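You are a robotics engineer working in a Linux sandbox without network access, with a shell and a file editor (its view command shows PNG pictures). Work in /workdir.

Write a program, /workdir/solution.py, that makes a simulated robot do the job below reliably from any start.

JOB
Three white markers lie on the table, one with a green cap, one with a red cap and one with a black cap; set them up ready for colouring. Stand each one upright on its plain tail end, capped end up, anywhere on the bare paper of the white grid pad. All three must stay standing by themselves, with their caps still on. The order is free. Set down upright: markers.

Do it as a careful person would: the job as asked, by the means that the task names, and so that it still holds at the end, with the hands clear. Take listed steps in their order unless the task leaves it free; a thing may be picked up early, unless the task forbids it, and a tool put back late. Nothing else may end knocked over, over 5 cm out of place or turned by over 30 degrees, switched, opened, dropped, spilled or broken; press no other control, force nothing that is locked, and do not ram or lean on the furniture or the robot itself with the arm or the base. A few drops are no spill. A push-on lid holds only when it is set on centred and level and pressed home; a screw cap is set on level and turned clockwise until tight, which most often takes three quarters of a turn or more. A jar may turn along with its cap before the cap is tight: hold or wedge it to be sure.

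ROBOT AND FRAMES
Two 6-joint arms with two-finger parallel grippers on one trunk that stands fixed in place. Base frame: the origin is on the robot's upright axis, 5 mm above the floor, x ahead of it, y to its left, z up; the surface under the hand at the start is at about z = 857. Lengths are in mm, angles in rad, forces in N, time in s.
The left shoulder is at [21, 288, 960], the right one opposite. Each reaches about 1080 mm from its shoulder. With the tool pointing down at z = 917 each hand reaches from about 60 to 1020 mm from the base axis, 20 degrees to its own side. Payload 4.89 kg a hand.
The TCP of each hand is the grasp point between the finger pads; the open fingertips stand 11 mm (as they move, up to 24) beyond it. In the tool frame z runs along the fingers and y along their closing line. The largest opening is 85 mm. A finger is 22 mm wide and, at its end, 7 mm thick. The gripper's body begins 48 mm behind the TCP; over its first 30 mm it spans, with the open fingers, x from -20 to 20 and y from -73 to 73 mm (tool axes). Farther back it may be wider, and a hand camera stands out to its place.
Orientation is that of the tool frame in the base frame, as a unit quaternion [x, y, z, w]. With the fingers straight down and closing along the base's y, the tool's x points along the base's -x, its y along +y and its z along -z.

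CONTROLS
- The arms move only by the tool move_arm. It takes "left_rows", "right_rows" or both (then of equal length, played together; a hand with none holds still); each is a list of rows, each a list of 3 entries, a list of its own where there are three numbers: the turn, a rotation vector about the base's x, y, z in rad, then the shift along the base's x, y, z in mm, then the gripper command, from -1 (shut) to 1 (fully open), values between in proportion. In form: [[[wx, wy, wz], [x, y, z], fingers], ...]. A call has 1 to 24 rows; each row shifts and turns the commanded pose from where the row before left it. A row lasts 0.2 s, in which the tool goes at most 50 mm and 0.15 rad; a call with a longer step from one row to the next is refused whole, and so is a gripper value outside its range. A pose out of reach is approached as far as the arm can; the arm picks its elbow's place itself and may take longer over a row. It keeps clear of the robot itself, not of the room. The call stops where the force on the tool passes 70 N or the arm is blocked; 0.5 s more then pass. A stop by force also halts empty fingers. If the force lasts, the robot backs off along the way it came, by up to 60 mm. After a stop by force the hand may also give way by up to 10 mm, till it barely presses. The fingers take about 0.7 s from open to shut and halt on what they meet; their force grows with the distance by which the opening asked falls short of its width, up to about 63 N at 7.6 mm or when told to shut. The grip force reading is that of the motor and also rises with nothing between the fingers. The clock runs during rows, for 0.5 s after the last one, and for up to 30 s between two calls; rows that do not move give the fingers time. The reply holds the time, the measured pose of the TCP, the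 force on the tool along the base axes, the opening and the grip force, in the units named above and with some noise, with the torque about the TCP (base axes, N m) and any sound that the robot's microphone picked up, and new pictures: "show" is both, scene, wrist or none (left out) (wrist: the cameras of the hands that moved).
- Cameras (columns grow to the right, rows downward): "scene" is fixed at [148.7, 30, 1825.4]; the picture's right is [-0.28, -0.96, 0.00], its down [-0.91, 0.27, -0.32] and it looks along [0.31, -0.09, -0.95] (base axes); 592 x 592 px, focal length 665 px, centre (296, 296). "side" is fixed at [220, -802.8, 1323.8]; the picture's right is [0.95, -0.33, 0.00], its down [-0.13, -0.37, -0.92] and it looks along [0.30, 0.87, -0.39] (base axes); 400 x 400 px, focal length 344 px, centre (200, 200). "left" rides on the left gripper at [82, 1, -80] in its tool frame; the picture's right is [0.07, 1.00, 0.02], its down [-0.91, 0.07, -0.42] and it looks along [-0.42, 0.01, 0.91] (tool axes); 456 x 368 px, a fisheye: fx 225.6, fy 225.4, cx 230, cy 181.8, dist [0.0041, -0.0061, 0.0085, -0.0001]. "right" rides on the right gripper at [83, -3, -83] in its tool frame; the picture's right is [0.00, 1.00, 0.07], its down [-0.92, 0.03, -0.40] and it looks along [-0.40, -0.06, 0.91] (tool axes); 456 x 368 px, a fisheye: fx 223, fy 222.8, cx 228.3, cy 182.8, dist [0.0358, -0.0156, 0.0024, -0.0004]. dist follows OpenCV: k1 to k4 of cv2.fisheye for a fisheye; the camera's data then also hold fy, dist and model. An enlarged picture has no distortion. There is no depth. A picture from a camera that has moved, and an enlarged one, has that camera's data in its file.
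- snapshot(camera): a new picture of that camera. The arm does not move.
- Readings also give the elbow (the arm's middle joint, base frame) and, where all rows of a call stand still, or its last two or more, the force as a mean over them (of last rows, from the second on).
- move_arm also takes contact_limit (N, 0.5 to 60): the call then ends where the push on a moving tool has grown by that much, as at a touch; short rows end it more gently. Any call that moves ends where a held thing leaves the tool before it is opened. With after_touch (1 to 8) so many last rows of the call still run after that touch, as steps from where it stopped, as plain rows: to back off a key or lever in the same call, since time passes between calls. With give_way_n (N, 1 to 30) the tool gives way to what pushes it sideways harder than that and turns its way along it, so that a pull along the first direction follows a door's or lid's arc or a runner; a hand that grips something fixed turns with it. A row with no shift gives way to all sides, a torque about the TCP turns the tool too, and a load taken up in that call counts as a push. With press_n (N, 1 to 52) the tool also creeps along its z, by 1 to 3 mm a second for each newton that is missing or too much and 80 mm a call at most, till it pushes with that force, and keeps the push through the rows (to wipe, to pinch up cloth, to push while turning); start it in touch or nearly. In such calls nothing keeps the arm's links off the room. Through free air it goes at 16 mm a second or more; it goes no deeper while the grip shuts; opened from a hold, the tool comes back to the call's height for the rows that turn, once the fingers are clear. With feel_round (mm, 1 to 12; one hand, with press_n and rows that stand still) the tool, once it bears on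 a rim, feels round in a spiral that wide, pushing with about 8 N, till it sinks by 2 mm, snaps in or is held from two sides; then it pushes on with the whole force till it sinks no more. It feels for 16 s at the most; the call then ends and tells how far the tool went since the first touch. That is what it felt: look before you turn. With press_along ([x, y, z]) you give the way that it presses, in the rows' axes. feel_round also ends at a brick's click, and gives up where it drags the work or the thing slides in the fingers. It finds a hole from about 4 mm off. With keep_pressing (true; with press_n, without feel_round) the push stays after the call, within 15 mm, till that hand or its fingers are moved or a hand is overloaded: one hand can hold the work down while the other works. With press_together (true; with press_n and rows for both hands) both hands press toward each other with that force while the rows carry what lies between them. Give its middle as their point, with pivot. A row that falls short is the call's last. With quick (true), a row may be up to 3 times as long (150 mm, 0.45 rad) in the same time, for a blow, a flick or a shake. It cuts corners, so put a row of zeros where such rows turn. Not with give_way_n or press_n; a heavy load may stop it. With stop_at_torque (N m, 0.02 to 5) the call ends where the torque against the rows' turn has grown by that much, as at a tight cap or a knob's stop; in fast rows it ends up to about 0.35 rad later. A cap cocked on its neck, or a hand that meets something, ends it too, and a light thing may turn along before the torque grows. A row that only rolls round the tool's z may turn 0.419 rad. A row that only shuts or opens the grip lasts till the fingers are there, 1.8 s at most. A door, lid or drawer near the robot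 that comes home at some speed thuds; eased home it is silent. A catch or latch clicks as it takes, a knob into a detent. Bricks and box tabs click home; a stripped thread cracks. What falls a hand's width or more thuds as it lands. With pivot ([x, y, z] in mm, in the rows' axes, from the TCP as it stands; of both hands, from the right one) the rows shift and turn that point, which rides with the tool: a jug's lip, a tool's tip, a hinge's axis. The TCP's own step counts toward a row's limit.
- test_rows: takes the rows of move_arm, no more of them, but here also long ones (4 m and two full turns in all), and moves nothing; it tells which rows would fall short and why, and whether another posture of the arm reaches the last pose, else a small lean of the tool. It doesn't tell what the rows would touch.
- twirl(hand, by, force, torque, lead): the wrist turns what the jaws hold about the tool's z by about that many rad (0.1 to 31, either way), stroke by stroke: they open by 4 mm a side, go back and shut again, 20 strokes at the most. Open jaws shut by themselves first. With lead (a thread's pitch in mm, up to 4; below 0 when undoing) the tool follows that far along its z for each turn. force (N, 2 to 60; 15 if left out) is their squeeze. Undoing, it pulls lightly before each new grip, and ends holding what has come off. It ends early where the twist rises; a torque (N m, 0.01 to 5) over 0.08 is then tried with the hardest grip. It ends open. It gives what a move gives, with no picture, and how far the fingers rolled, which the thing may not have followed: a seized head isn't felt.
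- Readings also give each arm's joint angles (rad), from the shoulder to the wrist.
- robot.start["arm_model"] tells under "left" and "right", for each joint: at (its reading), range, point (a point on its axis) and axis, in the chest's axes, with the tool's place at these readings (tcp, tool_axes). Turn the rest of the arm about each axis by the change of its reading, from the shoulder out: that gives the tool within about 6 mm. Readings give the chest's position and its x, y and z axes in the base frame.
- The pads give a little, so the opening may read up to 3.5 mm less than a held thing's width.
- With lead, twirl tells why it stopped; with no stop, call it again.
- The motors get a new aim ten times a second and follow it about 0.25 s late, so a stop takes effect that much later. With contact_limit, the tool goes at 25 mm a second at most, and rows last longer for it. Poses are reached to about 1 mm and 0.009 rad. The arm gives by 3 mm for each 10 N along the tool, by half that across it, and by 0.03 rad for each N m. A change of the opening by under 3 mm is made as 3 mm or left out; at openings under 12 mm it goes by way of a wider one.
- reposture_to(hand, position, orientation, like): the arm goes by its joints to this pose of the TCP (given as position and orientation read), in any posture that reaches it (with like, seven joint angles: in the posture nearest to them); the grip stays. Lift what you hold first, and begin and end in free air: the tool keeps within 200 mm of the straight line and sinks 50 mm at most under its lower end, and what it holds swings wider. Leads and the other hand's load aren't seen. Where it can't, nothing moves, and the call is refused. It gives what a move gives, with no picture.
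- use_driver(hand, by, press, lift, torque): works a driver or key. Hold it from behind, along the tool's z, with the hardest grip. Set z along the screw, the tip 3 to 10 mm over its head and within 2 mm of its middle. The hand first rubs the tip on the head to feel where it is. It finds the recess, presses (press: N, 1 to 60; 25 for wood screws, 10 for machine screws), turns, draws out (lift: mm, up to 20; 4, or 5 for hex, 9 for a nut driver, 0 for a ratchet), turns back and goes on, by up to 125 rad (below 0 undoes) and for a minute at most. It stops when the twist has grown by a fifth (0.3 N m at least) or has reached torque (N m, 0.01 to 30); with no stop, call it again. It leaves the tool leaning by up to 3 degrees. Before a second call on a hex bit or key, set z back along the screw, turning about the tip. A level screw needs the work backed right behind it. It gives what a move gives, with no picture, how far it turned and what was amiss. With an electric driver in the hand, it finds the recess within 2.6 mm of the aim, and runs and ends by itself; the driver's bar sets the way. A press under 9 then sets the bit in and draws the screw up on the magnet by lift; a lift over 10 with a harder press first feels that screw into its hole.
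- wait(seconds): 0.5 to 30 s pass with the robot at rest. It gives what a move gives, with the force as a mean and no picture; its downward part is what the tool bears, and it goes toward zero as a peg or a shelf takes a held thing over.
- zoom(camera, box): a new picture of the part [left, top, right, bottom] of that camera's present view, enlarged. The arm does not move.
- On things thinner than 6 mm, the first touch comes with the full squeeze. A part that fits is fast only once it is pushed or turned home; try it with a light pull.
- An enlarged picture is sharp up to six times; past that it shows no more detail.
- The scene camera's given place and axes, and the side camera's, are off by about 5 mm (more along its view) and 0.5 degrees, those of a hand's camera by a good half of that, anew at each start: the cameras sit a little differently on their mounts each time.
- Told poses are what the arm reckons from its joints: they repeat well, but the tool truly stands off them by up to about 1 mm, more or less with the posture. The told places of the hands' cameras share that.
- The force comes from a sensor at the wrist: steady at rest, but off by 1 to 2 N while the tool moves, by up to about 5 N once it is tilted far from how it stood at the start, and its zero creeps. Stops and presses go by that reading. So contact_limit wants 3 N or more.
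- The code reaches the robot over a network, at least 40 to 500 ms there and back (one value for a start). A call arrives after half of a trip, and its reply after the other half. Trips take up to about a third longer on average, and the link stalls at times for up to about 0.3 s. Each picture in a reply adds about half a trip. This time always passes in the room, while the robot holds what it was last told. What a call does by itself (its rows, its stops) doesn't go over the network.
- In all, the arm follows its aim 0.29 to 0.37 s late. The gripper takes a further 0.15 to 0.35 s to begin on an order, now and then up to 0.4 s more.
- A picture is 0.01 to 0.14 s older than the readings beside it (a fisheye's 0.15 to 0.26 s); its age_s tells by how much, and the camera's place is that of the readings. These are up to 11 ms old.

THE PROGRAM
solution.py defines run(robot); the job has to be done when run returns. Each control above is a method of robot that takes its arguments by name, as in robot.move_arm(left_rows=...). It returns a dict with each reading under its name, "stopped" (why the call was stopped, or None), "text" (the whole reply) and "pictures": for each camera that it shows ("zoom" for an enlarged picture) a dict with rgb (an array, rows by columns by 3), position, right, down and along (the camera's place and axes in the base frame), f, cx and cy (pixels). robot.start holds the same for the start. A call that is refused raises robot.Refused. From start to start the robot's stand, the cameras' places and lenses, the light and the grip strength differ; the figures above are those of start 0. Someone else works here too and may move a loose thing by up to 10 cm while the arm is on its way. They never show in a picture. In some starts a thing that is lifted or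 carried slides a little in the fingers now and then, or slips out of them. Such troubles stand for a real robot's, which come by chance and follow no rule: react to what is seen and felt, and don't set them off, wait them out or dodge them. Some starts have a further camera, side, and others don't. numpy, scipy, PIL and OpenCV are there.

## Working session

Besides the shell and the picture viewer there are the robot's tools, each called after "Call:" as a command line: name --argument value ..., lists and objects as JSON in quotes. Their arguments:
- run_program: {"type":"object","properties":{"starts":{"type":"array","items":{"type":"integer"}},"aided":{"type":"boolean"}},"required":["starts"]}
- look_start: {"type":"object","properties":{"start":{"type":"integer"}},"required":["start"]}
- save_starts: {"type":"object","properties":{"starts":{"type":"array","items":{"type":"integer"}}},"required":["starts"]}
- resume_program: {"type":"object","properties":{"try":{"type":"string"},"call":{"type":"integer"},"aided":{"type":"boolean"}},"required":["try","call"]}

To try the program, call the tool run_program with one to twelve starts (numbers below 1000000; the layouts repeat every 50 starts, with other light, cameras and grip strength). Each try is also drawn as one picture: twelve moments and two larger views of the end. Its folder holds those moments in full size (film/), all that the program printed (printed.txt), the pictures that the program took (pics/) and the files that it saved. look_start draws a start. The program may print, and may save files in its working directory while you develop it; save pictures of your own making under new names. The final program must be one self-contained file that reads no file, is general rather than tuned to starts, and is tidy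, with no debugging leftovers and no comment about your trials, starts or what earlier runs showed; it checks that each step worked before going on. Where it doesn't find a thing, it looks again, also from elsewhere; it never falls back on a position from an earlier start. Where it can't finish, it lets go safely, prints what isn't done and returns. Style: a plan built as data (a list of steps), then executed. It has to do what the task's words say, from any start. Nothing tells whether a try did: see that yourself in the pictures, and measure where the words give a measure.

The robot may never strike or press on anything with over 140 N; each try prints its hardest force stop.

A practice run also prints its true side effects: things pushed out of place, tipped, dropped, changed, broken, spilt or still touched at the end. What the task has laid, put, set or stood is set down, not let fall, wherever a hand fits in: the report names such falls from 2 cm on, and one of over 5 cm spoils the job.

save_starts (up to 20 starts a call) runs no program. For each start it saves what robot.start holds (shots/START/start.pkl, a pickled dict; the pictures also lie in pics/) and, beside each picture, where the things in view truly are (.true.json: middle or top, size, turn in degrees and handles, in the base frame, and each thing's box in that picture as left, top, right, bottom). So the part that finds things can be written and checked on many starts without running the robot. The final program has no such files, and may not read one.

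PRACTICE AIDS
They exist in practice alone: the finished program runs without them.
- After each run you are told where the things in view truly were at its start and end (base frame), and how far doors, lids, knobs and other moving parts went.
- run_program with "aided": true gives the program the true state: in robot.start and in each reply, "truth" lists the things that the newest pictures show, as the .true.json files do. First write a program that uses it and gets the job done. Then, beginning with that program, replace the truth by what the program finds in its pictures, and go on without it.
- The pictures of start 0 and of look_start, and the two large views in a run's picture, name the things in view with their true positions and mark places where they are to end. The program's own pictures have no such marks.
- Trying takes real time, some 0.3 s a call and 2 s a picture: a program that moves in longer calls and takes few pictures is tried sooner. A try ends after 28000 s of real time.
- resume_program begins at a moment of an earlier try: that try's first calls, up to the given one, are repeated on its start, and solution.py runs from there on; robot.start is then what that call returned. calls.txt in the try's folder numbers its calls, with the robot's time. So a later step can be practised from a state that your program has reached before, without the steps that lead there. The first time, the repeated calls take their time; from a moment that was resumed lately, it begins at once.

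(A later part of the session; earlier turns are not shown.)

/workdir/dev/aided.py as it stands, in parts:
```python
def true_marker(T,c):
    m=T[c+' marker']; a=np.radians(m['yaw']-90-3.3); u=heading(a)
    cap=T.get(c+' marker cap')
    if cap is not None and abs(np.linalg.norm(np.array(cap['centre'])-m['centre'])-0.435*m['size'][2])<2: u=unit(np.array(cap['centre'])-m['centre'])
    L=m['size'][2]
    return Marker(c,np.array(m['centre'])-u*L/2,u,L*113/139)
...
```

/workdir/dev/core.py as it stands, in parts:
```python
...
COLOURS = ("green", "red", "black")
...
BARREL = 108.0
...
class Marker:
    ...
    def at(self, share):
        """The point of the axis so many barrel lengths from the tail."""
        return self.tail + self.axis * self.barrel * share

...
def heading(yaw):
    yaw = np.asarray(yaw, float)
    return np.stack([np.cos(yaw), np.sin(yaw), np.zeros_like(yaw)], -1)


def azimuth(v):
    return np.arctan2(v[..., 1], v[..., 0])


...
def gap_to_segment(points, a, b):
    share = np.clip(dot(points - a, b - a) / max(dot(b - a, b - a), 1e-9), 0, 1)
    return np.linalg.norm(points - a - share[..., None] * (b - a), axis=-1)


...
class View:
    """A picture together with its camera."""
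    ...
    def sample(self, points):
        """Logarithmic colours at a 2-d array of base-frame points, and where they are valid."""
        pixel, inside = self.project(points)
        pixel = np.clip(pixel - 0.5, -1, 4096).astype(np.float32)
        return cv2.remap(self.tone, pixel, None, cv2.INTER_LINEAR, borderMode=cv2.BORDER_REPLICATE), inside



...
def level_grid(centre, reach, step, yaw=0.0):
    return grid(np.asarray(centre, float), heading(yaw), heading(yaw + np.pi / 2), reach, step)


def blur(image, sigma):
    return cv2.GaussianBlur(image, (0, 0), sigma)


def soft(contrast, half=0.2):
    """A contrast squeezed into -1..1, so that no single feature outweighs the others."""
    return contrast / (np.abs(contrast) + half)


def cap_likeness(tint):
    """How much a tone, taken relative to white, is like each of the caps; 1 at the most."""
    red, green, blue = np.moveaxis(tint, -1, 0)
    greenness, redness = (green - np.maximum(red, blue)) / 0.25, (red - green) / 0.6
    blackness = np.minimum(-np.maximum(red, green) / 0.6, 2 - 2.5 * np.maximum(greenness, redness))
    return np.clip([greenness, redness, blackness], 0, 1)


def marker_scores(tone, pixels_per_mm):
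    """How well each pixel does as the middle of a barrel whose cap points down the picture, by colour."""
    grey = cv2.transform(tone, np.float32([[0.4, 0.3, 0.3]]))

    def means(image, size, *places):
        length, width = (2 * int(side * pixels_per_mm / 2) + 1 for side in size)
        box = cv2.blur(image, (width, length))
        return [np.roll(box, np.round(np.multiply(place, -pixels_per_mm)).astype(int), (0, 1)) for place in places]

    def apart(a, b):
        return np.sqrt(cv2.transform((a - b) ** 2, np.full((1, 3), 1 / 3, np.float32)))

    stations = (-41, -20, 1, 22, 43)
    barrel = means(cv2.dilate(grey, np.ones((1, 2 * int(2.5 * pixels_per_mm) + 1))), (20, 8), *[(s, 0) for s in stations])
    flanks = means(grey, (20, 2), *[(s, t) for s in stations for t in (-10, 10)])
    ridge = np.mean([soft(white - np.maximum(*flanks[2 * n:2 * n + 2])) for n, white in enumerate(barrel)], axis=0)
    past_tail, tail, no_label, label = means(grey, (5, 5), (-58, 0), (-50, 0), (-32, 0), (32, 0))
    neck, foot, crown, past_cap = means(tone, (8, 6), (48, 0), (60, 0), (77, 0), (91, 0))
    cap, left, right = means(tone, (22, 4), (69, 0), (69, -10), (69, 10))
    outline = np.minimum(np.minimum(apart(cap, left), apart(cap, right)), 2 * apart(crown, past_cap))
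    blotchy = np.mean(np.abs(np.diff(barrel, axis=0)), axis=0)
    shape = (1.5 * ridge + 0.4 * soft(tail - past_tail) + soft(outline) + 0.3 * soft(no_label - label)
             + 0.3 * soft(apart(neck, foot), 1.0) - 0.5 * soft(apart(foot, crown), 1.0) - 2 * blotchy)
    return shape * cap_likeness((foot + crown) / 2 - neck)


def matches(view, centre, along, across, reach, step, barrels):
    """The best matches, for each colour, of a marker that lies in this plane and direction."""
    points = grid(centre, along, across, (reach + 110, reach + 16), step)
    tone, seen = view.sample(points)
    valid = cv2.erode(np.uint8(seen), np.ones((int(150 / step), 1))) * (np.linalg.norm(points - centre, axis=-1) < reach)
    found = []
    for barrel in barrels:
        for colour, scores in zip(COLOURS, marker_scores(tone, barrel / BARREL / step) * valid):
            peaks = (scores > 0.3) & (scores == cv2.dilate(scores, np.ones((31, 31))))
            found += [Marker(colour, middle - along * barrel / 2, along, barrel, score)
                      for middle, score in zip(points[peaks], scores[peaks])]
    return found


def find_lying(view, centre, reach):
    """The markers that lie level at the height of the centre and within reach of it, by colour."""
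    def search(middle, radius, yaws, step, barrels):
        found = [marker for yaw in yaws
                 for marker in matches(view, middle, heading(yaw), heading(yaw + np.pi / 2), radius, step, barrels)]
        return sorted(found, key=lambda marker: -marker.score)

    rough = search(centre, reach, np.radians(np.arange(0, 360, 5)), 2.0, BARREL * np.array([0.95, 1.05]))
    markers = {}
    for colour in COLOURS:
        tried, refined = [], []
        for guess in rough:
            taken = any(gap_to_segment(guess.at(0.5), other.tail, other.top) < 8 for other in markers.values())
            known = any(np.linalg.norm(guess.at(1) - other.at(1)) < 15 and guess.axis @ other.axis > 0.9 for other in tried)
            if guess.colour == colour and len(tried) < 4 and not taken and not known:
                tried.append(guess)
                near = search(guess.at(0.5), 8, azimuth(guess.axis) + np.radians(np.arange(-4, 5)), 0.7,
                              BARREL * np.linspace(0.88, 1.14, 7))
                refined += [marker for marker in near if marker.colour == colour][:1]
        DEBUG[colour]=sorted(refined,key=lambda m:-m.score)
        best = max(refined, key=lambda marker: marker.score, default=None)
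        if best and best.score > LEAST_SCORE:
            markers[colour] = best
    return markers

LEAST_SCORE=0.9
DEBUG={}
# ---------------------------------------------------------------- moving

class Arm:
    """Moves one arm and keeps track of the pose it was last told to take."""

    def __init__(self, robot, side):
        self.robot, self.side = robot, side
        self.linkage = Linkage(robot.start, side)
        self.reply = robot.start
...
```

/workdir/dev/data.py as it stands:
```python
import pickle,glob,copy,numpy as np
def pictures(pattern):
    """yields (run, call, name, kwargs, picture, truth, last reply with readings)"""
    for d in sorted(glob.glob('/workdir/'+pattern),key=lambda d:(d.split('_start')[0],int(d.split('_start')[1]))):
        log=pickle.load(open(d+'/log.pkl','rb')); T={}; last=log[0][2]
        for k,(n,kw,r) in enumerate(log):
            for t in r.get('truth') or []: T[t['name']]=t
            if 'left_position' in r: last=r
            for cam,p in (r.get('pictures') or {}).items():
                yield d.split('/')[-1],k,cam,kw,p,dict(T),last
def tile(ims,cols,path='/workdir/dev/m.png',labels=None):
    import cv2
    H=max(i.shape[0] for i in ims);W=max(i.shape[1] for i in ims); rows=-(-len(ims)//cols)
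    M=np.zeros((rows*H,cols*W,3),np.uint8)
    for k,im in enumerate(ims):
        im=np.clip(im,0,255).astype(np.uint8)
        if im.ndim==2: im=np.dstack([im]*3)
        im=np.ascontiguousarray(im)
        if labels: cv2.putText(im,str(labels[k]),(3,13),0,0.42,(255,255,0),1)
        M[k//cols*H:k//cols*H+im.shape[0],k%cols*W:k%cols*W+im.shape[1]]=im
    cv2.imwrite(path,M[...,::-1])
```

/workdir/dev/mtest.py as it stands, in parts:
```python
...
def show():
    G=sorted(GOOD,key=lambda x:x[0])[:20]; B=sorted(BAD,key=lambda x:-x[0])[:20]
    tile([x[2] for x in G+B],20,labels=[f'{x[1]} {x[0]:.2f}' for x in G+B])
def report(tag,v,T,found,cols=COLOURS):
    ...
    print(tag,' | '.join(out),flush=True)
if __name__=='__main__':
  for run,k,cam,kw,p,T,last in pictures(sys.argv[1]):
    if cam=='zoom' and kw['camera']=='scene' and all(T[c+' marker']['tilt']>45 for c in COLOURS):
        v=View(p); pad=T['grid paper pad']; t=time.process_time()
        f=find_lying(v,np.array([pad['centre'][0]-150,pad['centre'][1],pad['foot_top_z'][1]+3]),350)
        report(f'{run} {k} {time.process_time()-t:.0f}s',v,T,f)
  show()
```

View /workdir/dev/m.png

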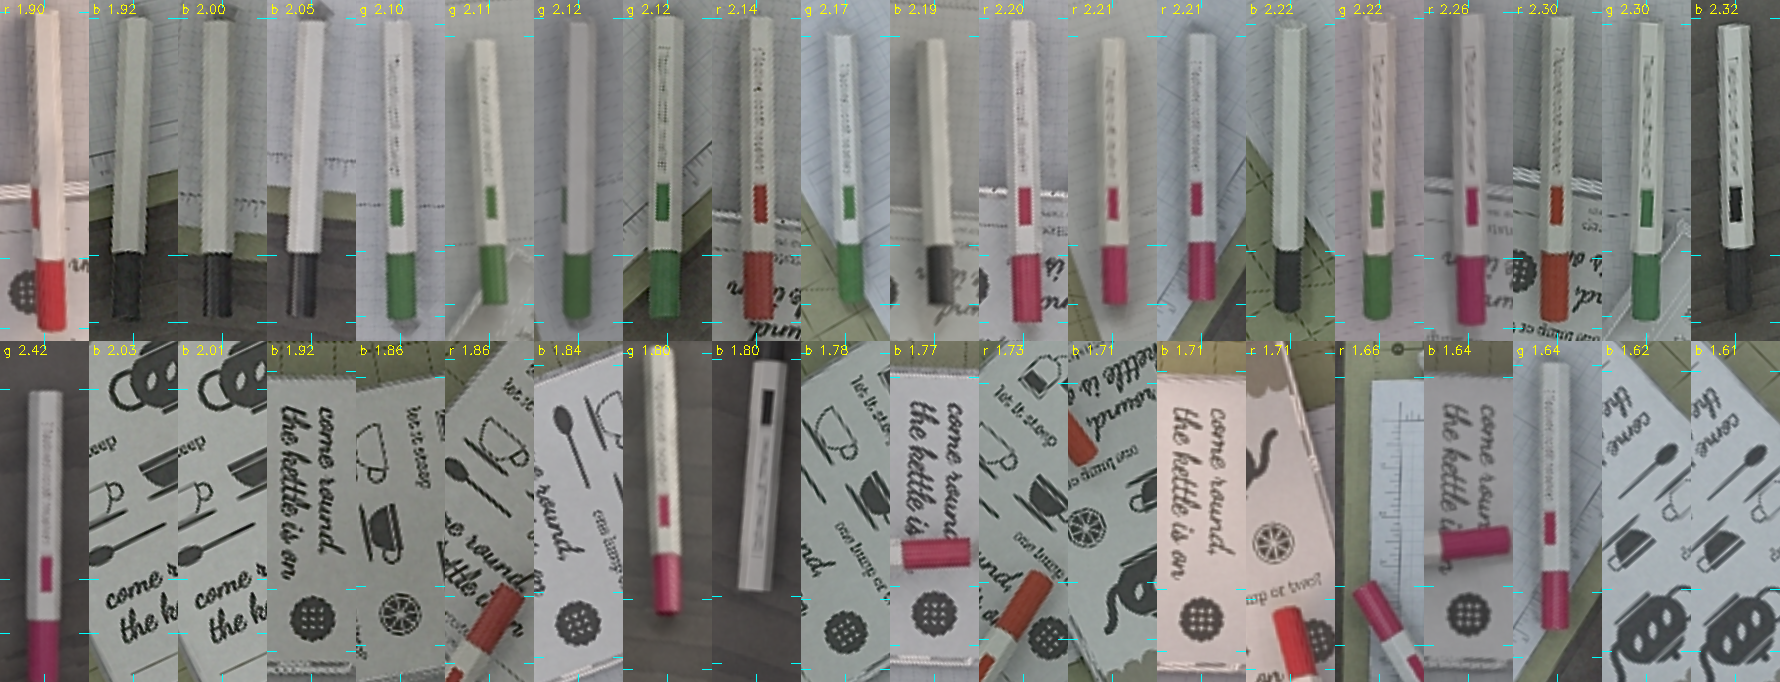

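```bash
cd /workdir && python - <<'EOF'
s=open('src/30_markers.py').read()
a=s.index('def marker_scores'); b=s.index('def matches')
s=s[:a]+'''def marker_scores(tone, pixels_per_mm):
    """For each colour, how well each pixel does as the middle of a barrel whose cap points down the picture.

    Places and sizes are given along and across a marker of nominal size.
    """
    def means(image, size, *places):
        length, width = (2 * int(side * pixels_per_mm / 2) + 1 for side in size)
        box = cv2.blur(image, (width, length))
        return [np.roll(box, np.round(np.multiply(place, -pixels_per_mm)).astype(int), (0, 1)) for place in places]

    def apart(a, b):
        return np.sqrt(greyed((a - b) ** 2))

    grey = greyed(tone)
    stations = (-41, -20, 1, 22, 43)
    unprinted = cv2.morphologyEx(grey, cv2.MORPH_CLOSE, np.ones((1, 2 * int(4.5 * pixels_per_mm) + 1)))
    barrel = means(unprinted, (20, 13), *[(station, 0) for station in stations])
    lefts, rights = (means(grey, (20, 3), *[(station, side) for station in stations]) for side in (-9, 9))
    ridge = np.mean(soft(barrel - np.maximum(lefts, rights)), axis=0)

    past_tail, tail, shoulder, past_shoulder = means(grey, (4, 9), (-56, 0), (-52, 0), (52, 0), (56, 0))
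    no_label, label = means(grey, (12, 5), (-32, 0), (32, 0))
    heel, neck, foot, crown, past_cap = means(tone, (9, 7), (-46, 0), (48, 0), (61, 0), (77, 0), (91, 0))
    flanks = means(tone, (10, 3), (61, -9), (61, 9), (77, -9), (77, 9))
    outline = np.mean([soft(np.minimum(apart(part, one), apart(part, other)))
                       for part, one, other in ((foot, *flanks[:2]), (crown, *flanks[2:]), (crown, past_cap, past_cap))], axis=0)

    grain = np.abs(np.gradient(blur(grey, 1.5 * pixels_per_mm), axis=0)) * pixels_per_mm
    rough = means(grain, (66, 12), (-14, 0))[0] + 0.5 * means(grain, (18, 8), (69, 0))[0]

    shape = (1.5 * ridge + outline + 0.4 * soft(tail - past_tail) + 0.5 * soft(shoulder - past_shoulder, 0.6)
             + 0.3 * soft(no_label - label) - 15 * rough)
    return shape * cap_likeness((foot + crown) / 2 - np.maximum(neck, heel))


'''+s[b:]
s=s.replace('''def soft(''','''def greyed(tone):
    return cv2.transform(tone, np.full((1, 3), 1 / 3, np.float32))


def soft(''')
open('src/30_markers.py','w').write(s)
EOF
cat src/*.py > dev/core.py; OMP_NUM_THREADS=1 timeout 570 python dev/mtest.py 'runs/00[456]*'
```

```text
004_start1 4 10s g: 2.67/0.82 L-0 a+1 | r: 2.72/0.85 L+5 a+0 | b: 2.49/1.59 L+5 a-2
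004_start2 4 10s g: 2.61/0.85 L-0 a+1 | r: 2.74/0.94 L-0 a+0 | b: 2.60/1.52 L-0 a-0
004_start5 4 9s g: 2.55/0.89 L-0 a-0 | r: 2.57/0.81 L-0 a-0 | b: 2.47/1.38 L-0 a-1
004_start6 4 10s g: 2.54/1.06 L+0 a+0 | r: 2.66/0.74 L+0 a-0 | b: 2.45/1.62 L+0 a+1
004_start6 23 10s g: 2.54/1.08 L+0 a-1 | r: 2.66/0.73 L+0 a-0 | b: 2.46/1.64 L+0 a+1
004_start25 4 9s g: 2.54/0.47 L+1 a-1 | r: 2.69/0.71 L+1 a-0 | b: 2.68/1.73 L+1 a+0
004_start31 4 9s g: 2.47/1.11 L+2 a-2 | r: 2.65/0.72 L+2 a-1 | b: 2.41/1.43 L+2 a+1
004_start31 25 9s g: 2.48/1.05 L+2 a-1 | r: 2.66/0.68 L+2 a-2 | b: 2.30/1.41 L+2 a-2
005_start3 4 10s g: 2.53/0.64 L+2 a+1 | r: 2.61/0.79 L+2 a+1 | b: 2.46/1.54 L+2 a-0
005_start4 4 9s g: 2.59/0.92 L+6 a-1 | r: 2.68/0.84 L+6 a+0 | b: 2.53/1.59 L+6 a-2
005_start7 4 10s g: 2.62/0.93 L+4 a-0 | r: 2.74/0.88 L+4 a-0 | b: 2.55/1.58 L+4 a-1
005_start8 4 10s g: 2.61/0.80 L+2 a+0 | r: 2.68/0.98 L+2 a+0 | b: 2.49/1.50 L+2 a+1
005_start9 4 9s g: 2.48/0.78 L-0 a+0 | r: 2.64/0.84 L-0 a-1 | b: 2.35/1.56 L-0 a+2
005_start10 4 10s g: 2.65/0.93 L+4 a-0 | r: 2.71/0.85 L+4 a+1 | b: 2.45/1.53 L+4 a-2
005_start13 4 10s g: 2.67/0.76 L+4 a-1 | r: 2.70/0.80 L+4 a+0 | b: 2.51/1.56 L+4 a-1
005_start13 22 10s g: 2.67/0.77 L+4 a-0 | r: 2.72/0.82 L+4 a+0 | b: 2.52/1.60 L+4 a-2
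005_start14 4 9s g: 2.61/0.75 L+1 a-1 | r: 2.78/0.81 L+1 a-1 | b: 2.58/1.49 L+1 a-2
005_start14 22 9s g: 2.67/0.76 L+1 a+0 | r: 2.77/0.82 L+1 a-1 | b: 2.58/1.52 L+1 a-2
005_start15 4 9s g: 2.57/1.44 L+1 a-1 | r: 2.77/0.80 L+1 a-1 | b: 2.43/1.86 L+1 a+1
005_start16 4 9s g: 2.56/0.88 L-0 a+0 | r: 2.68/1.09 L-0 a-1 | b: 2.52/1.50 L+4 a+1
005_start17 4 9s g: 2.43/0.71 L-0 a+0 | r: 2.51/0.95 L+5 a+0 | b: 2.47/1.50 L+5 a+0
005_start23 4 9s g: 2.42/0.80 L+3 a-0 | r: 2.56/0.77 L+3 a-1 | b: 2.48/1.44 L+3 a-1
006_start11 7 9s g: 2.63/0.89 L+6 a-0 | r: 2.73/0.86 L+6 a+1 | b: 2.55/1.60 L+6 a+1
006_start11 52 8s g: 2.21/1.17 L+6 a+0 | r: 1.81/1.26 L+11 a+1 | b: 2.48/1.60 L+6 a-0
006_start12 7 9s g: 2.63/1.02 L+3 a+0 | r: 2.64/0.87 L+3 a+0 | b: 2.42/1.72 L+3 a-1
006_start12 58 9s g: 2.16/0.91 L+3 a-1 | r: 2.22/1.45 L+3 a-0 | b: 2.32/1.30 L+7 a-2
006_start18 7 9s g: 2.64/0.81 L+3 a-1 | r: 2.72/1.03 L+3 a+0 | b: 2.45/1.49 L+3 a-0
006_start18 57 9s g: 2.30/1.31 L+8 a-0 | r: 2.32/1.31 L+8 a-0 | b: 2.22/1.26 L-1 a-0
006_start19 7 10s g: 2.57/0.63 L-1 a-1 | r: 2.56/0.76 L-1 a+0 | b: 2.48/1.48 L+4 a-2
006_start19 50 10s g: 2.51/0.85 L-1 a+0 | r: 2.13/1.08 L+4 a-1 | b: 1.91/1.33 L-1 a+1
006_start20 7 10s g: 2.54/0.92 L+3 a+0 | r: 2.72/1.05 L+3 a-1 | b: 2.48/1.46 L+3 a-1
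006_start20 53 9s g: 2.15/1.07 L+3 a-1 | r: 2.72/1.06 L+3 a-0 | b: 2.07/1.27 L+3 a-1
006_start21 7 9s g: 2.62/1.09 L+2 a-0 | r: 2.70/0.66 L+2 a+2 | b: 2.53/1.49 L+2 a-3
006_start21 58 10s g: 2.09/0.78 L+6 a-0 | r: 2.12/1.03 L+11 a+0 | b: 2.37/1.57 L+6 a-1
006_start22 7 10s g: 2.51/0.88 L+4 a+0 | r: 2.63/0.65 L+4 a+0 | b: 2.41/1.36 L+4 a-0
006_start22 52 10s g: 2.09/1.19 L+4 a+0 | r: 2.17/0.80 L+4 a+0 | b: 2.06/1.23 L+4 a+1
006_start24 7 10s g: 2.65/0.72 L+1 a+0 | r: 2.63/0.72 L+1 a-1 | b: 2.47/1.46 L+5 a-2
006_start24 58 10s g: 2.15/1.10 L+5 a-1 | r: 2.19/1.14 L+5 a+0 | b: 2.03/1.19 L+5 a+2
```

View /workdir/dev/m.png

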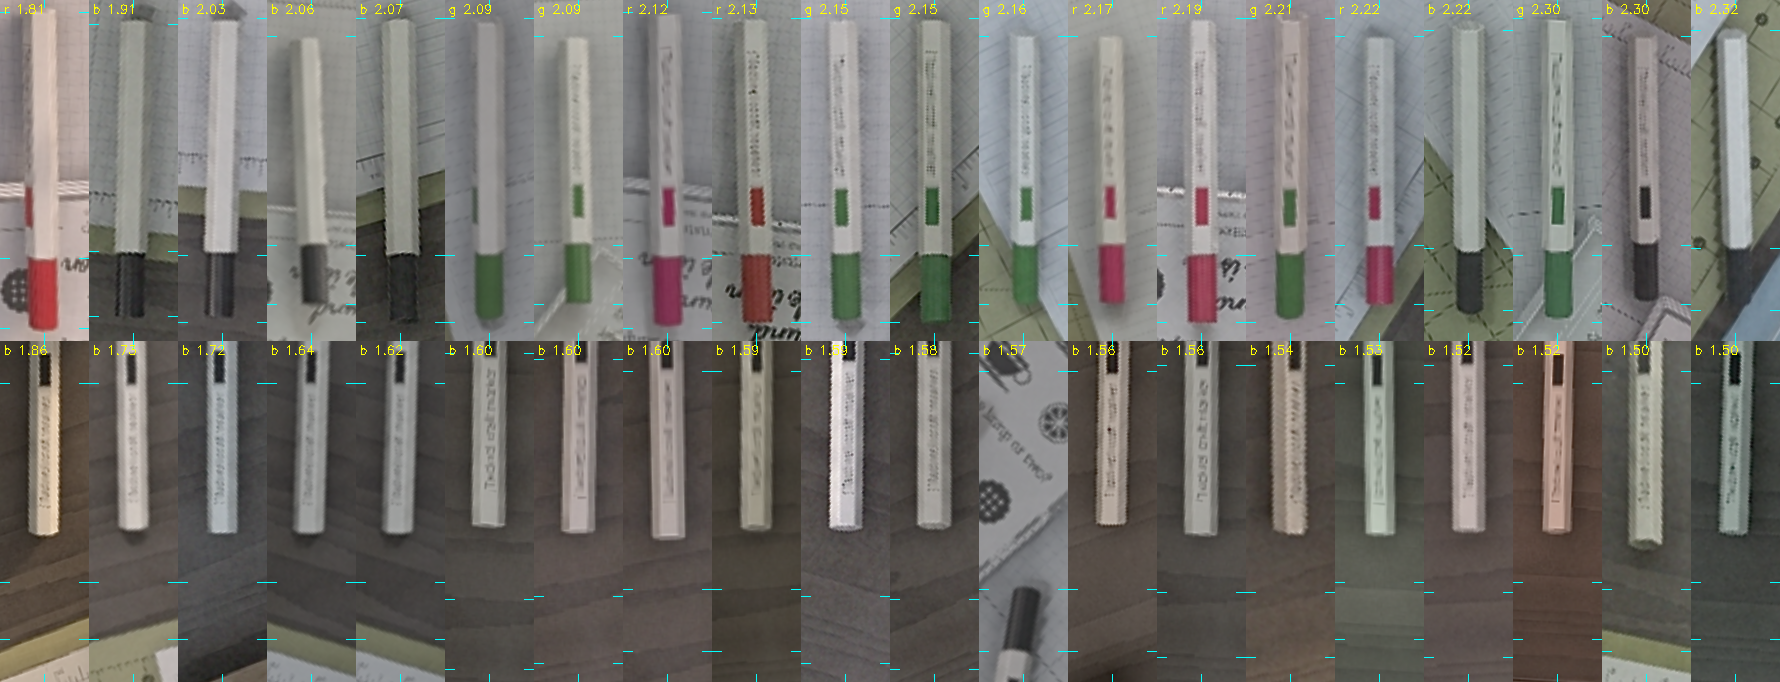

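```bash
cd /workdir && python - <<'EOF'
s=open('src/30_markers.py').read()
s=s.replace("    return shape * cap_likeness((foot + crown) / 2 - np.maximum(neck, heel))","    cap = (foot + crown) / 2\n    return shape * np.minimum(cap_likeness(cap - neck), cap_likeness(cap - np.maximum(neck, heel)))")
s=s.replace("+ 0.3 * soft(no_label - label)","+ LW[0] * soft(no_label - label)")
a=s.index('def find_lying')
s=s[:a]+'''def find_lying(view, centre, reach):
    """The markers that lie level at the height of the centre and within reach of it, by colour."""
    def search(middle, radius, yaws, step, barrels):
        found = [marker for yaw in yaws
                 for marker in matches(view, middle, heading(yaw), heading(yaw + np.pi / 2), radius, step, barrels)]
        return sorted(found, key=lambda marker: -marker.score)

    def refined(guess):
        for radius, turns, sizes in ((9, [-4, -2, 0, 2, 4], [0.92, 1, 1.08]), (3, [-1, 0, 1], [0.97, 1, 1.03])):
            near = search(guess.at(0.5), radius, azimuth(guess.axis) + np.radians(turns), 0.7,
                          np.multiply(sizes, guess.barrel))
            guess = next((marker for marker in near if marker.colour == guess.colour), replace(guess, score=0))
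        return guess

    rough = search(centre, reach, np.radians(np.arange(0, 360, 5)), 2.0, [BARREL])
    markers = {}
    for colour in COLOURS:
        guesses = []
        for guess in (guess for guess in rough if guess.colour == colour):
            taken = any(gap_to_segment(guess.at(0.5), other.tail, other.top) < 8 for other in markers.values())
            known = any(np.linalg.norm(guess.top - other.top) < 20 and guess.axis @ other.axis > 0.9 for other in guesses)
            if not taken and not known:
                guesses.append(guess)
            if len(guesses) == 4:
                break
        DEBUG[colour]=sorted(map(refined, guesses),key=lambda m:-m.score)
        best = max(DEBUG[colour], key=lambda marker: marker.score, default=None)
        if best and best.score > LEAST_SCORE:
            markers[colour] = best
    return markers

LEAST_SCORE=1.6
DEBUG={}
LW=[0.3]
'''
s=s.replace("(scores > 0.3)","(scores > LEAST_SCORE / 2)")
open('src/30_markers.py','w').write(s)
s=open('dev/mtest.py').read()
a=s.index("if __name__")
s=s[:a]+'''if __name__=='__main__':
  core.LW[0]=float(sys.argv[3])
  for run,k,cam,kw,p,T,last in pictures(sys.argv[1]):
    t=time.process_time()
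    if sys.argv[2]=='scene' and cam=='zoom' and kw['camera']=='scene' and all(T[c+' marker']['tilt']>45 for c in COLOURS):
        v=View(p); pad=T['grid paper pad']
        f=find_lying(v,np.array([pad['centre'][0]-150,pad['centre'][1],pad['foot_top_z'][1]+3]),350)
        report(f'{run} {k} {time.process_time()-t:.0f}s',v,T,f)
    if sys.argv[2]=='hand' and cam in('left','right') and k>0:
        v=View(p); tcp=np.array(last[cam+'_position'])
        for c in COLOURS:
            if T[c+' marker']['tilt']<60: continue
            m=true_marker(T,c)
            if np.linalg.norm((m.at(.77)-tcp)[:2])<25 and 140>tcp[2]-m.tail[2]>90 and (c=='black' or '006' in run):
                f=find_lying(v,m.at(.5),130)
                report(f'{run} {k} {time.process_time()-t:.0f}s',v,T,f,[c])
  show()
'''
open('dev/mtest.py','w').write(s)
EOF
cat src/*.py > dev/core.py; (OMP_NUM_THREADS=1 timeout 570 python dev/mtest.py 'runs/00[456]*' scene 0 > dev/scene.txt; sed 's/ L[^|<]*//g' dev/scene.txt) ; OMP_NUM_THREADS=1 timeout 570 python dev/mtest.py 'runs/00[456]*' hand 0
```

```text
004_start1 4 5s g: 2.43/0.00| r: 2.49/0.00| b: 2.23/1.58
004_start2 4 5s g: 2.35/0.00| r: 2.50/0.00| b: 2.35/1.10
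004_start5 4 4s g: 2.36/0.00| r: 2.36/0.00| b: 2.23/1.78
004_start6 4 4s g: 2.31/0.00| r: 2.44/0.00| b: 2.25/1.63
004_start6 23 4s g: 2.34/0.00| r: 2.44/0.00| b: 2.26/1.62
004_start25 4 4s g: 2.31/0.00| r: 2.46/0.00| b: 2.43/1.67
004_start31 4 4s g: 2.26/0.00| r: 2.43/0.00| b: 2.14/1.55
004_start31 25 4s g: 2.27/0.00| r: 2.43/0.00| b: 2.06/1.24
005_start3 4 4s g: 2.30/0.00| r: 2.34/0.00| b: 2.18/1.51
005_start4 4 4s g: 2.40/0.00| r: 2.49/0.00| b: 2.27/1.64
005_start7 4 4s g: 2.36/0.00| r: 2.46/0.00| b: 2.27/1.59
005_start8 4 4s g: 2.40/0.00| r: 2.43/0.00| b: 2.21/1.30
005_start9 4 4s g: 2.25/0.00| r: 2.41/0.00| b: 2.06/1.45
005_start10 4 4s g: 2.44/0.00| r: 2.52/0.00| b: 2.19/1.59
005_start13 4 4s g: 2.41/0.00| r: 2.45/0.00| b: 2.22/1.57
005_start13 22 4s g: 2.40/0.00| r: 2.46/0.00| b: 2.22/1.60
005_start14 4 4s g: 2.38/0.00| r: 2.55/0.00| b: 2.33/1.55
005_start14 22 4s g: 2.44/0.00| r: 2.55/0.00| b: 2.33/1.57
005_start15 4 5s g: 2.37/0.00| r: 2.55/0.00| b: 2.21/1.57
005_start16 4 4s g: 2.33/0.00| r: 2.44/0.00| b: 2.24/1.23
005_start17 4 4s g: 2.18/0.00| r: 2.37/0.00| b: 2.21/1.51
005_start23 4 4s g: 2.23/0.00| r: 2.31/0.00| b: 2.27/1.65
006_start11 7 4s g: 2.37/0.00| r: 2.49/0.00| b: 2.25/0.92
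006_start11 52 5s g: 1.96/1.14| r: 1.66/1.35| b: 2.19/1.64
006_start12 7 4s g: 2.39/0.00| r: 2.42/0.00| b: 2.23/1.55
006_start12 58 4s g: 1.92/0.00| r: 2.00/1.37| b: 2.28/1.20
006_start18 7 4s g: 2.41/0.00| r: 2.47/0.00| b: 2.15/1.04
006_start18 57 5s g: 2.10/1.21| r: 2.02/1.05| b: 2.23/1.06
006_start19 7 4s g: 2.33/0.00| r: 2.32/0.00| b: 2.23/1.40
006_start19 50 5s g: 2.27/0.00| r: 1.85/1.19| b: 2.00/1.19
006_start20 7 5s g: 2.32/0.00| r: 2.48/0.95| b: 2.16/1.43
006_start20 53 5s g: 1.92/0.00| r: 2.49/0.00| b: 1.97/1.39
006_start21 7 5s g: 2.39/0.00| r: 2.46/0.00| b: 2.29/1.68
006_start21 58 5s g: 2.11/0.00| r: 1.91/1.06| b: 2.13/1.43
006_start22 7 4s g: 2.29/0.00| r: 2.41/0.00| b: 2.16/1.49
006_start22 52 4s g: 1.87/0.00| r: 1.92/0.00| b: 2.05/0.92
006_start24 7 5s g: 2.44/0.00| r: 2.40/0.00| b: 2.21/1.05
006_start24 58 5s g: 1.91/0.00| r: 1.95/1.28| b: 2.06/1.04
004_start1 34 1s b: 2.20/1.46 L+3 a-2
004_start2 63 1s b: 2.20/0.90 L+6 a+1
004_start5 61 1s b: 2.17/1.72 L+8 a-1
004_start6 56 1s b: 2.28/1.47 L+4 a+1
004_start25 63 1s b: 2.32/1.56 L+3 a-0
004_start31 7 1s b: 2.23/1.57 L+6 a-0
004_start31 28 1s b: 1.93/0.97 L+6 a-1
005_start3 31 1s b: 2.21/1.53 L+8 a+1
005_start4 7 1s b: 2.24/1.63 L+5 a-1
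005_start7 7 1s b: 2.17/1.55 L+6 a+0
005_start8 32 1s b: 2.16/1.49 L+2 a+1
005_start9 32 1s b: 2.19/1.51 L+3 a+1
005_start10 31 1s b: 2.14/1.30 L+7 a-1
005_start13 7 1s b: 2.16/1.50 L+2 a-1
005_start13 25 1s b: 2.12/1.68 L+2 a-1
005_start14 49 1s b: 2.24/1.55 L+3 a-1
005_start15 8 1s b: 2.28/1.51 L+5 a+2
005_start16 31 1s b: 2.21/1.49 L+8 a+0
005_start17 8 1s b: 2.10/1.67 L+6 a-1
005_start23 31 1s b: 2.18/1.42 L+5 a-1
006_start11 56 1s g: 1.88/0.00 L+8 a-1
006_start11 60 1s r: 1.87/0.00 L+4 a-1
006_start11 64 1s b: 1.99/1.27 L+8 a-0
006_start12 62 1s g: 1.63/0.00 L+6 a-1
006_start12 66 1s r: 1.61/0.00 L+1 a-1
006_start12 70 1s b: 2.29/1.13 L+3 a-1
006_start18 61 1s r: 1.88/0.00 L+1 a-1
006_start18 65 1s b: 2.03/1.12 L+3 a+1
006_start19 54 1s g: 2.29/0.00 L+2 a+0
006_start19 58 1s r: 1.90/1.24 L+2 a-1
006_start19 63 1s b: 1.80/1.06 L+2 a+2
006_start20 50 1s b: 0.00/1.03 <<<<
006_start20 58 1s g: 1.69/0.00 L+5 a-1
006_start20 64 1s r: 2.32/0.00 L+5 a+1
006_start20 70 1s b: 1.84/0.89 L+5 a+1
006_start21 62 1s g: 2.15/0.00 L+1 a-0
006_start21 66 1s r: 1.97/1.08 L+1 a-1
006_start21 70 1s b: 2.06/1.32 L+1 a-1
006_start22 56 1s r: 1.89/0.00 L+2 a+0
006_start22 60 1s b: 2.16/1.03 L+4 a-1
006_start24 55 1s b: 1.44/1.46 L-14 a+3 <<<<
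006_start24 63 1s b: 1.75/1.14 L+4 a+2
```

View /workdir/dev/m.png

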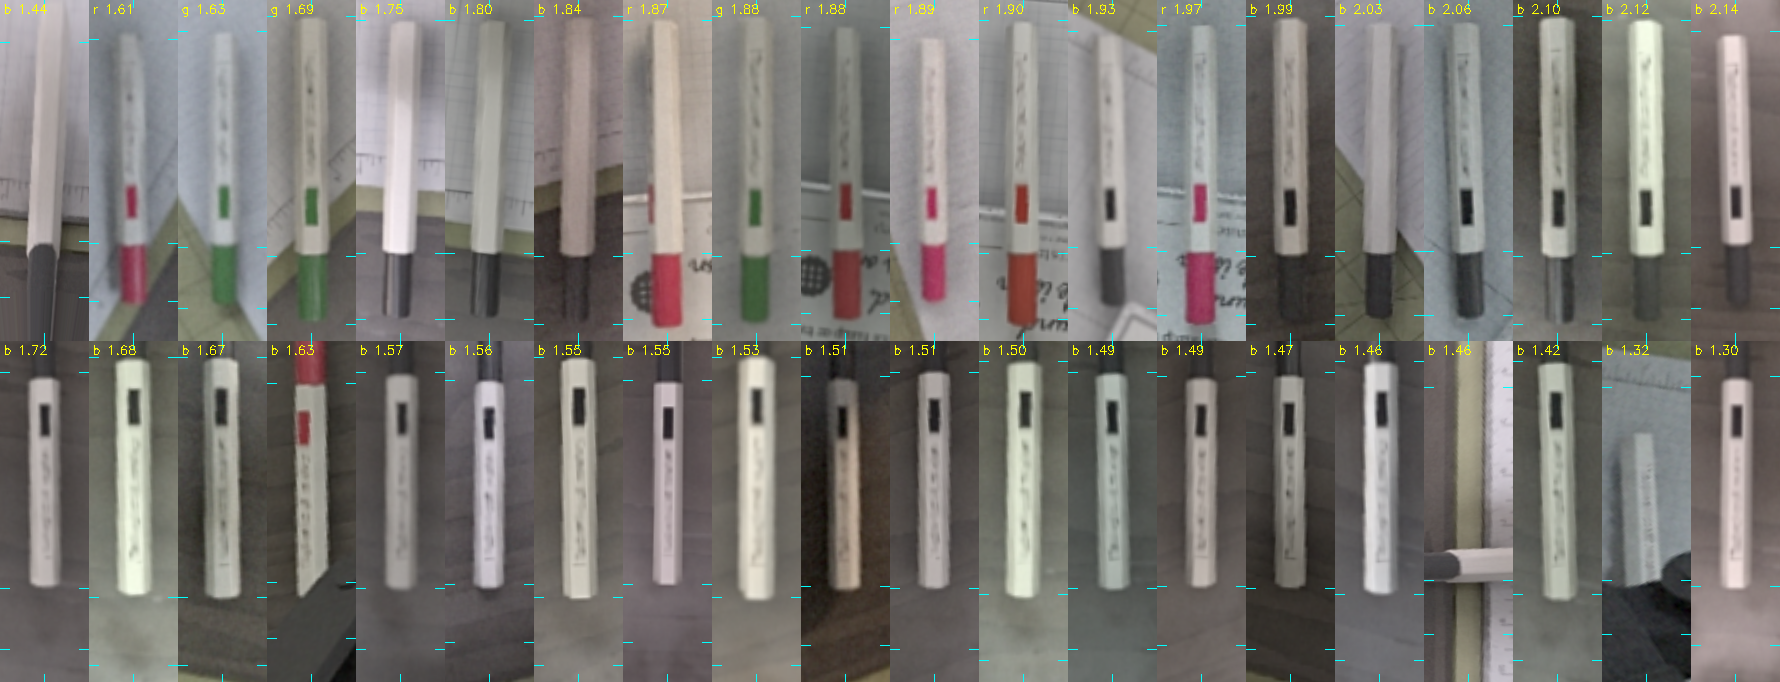

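```bash
cd /workdir && cat > dev/p1.py <<'EOF'
import sys; sys.path.insert(0,'dev')
from core import *
from data import *
ims=[];lab=[];seen=set()
for run,k,cam,kw,p,T,last in pictures('runs/00[45]*'):
    if cam=='scene' and k>0 and run not in seen:
        seen.add(run)
        if int(run[9:]) not in (2,5,6,15,17,23,3,16): continue
        v=View(p); pad=T['grid paper pad']
        c=np.array([*pad['centre'][:2],pad['foot_top_z'][1]])
        tone,ok=v.sample(level_grid(c,(260,340),2.0))
        s=blur(tone,1.2); y=(s[...,0]+s[...,1])/2-s[...,2]; g=greyed(s)
        ref=(slice(85,95),slice(160,180))
        gr=np.hypot(*np.gradient(blur(greyed(tone),1.5)))
        ims+=[np.hstack([np.exp(tone),np.dstack([128+200*(y-y[ref].mean())]*3),np.dstack([gr*5000]*3)])]; lab.append(run[9:])
tile(ims,2,labels=lab)
EOF
python dev/p1.py
```

```text
(no output)
```

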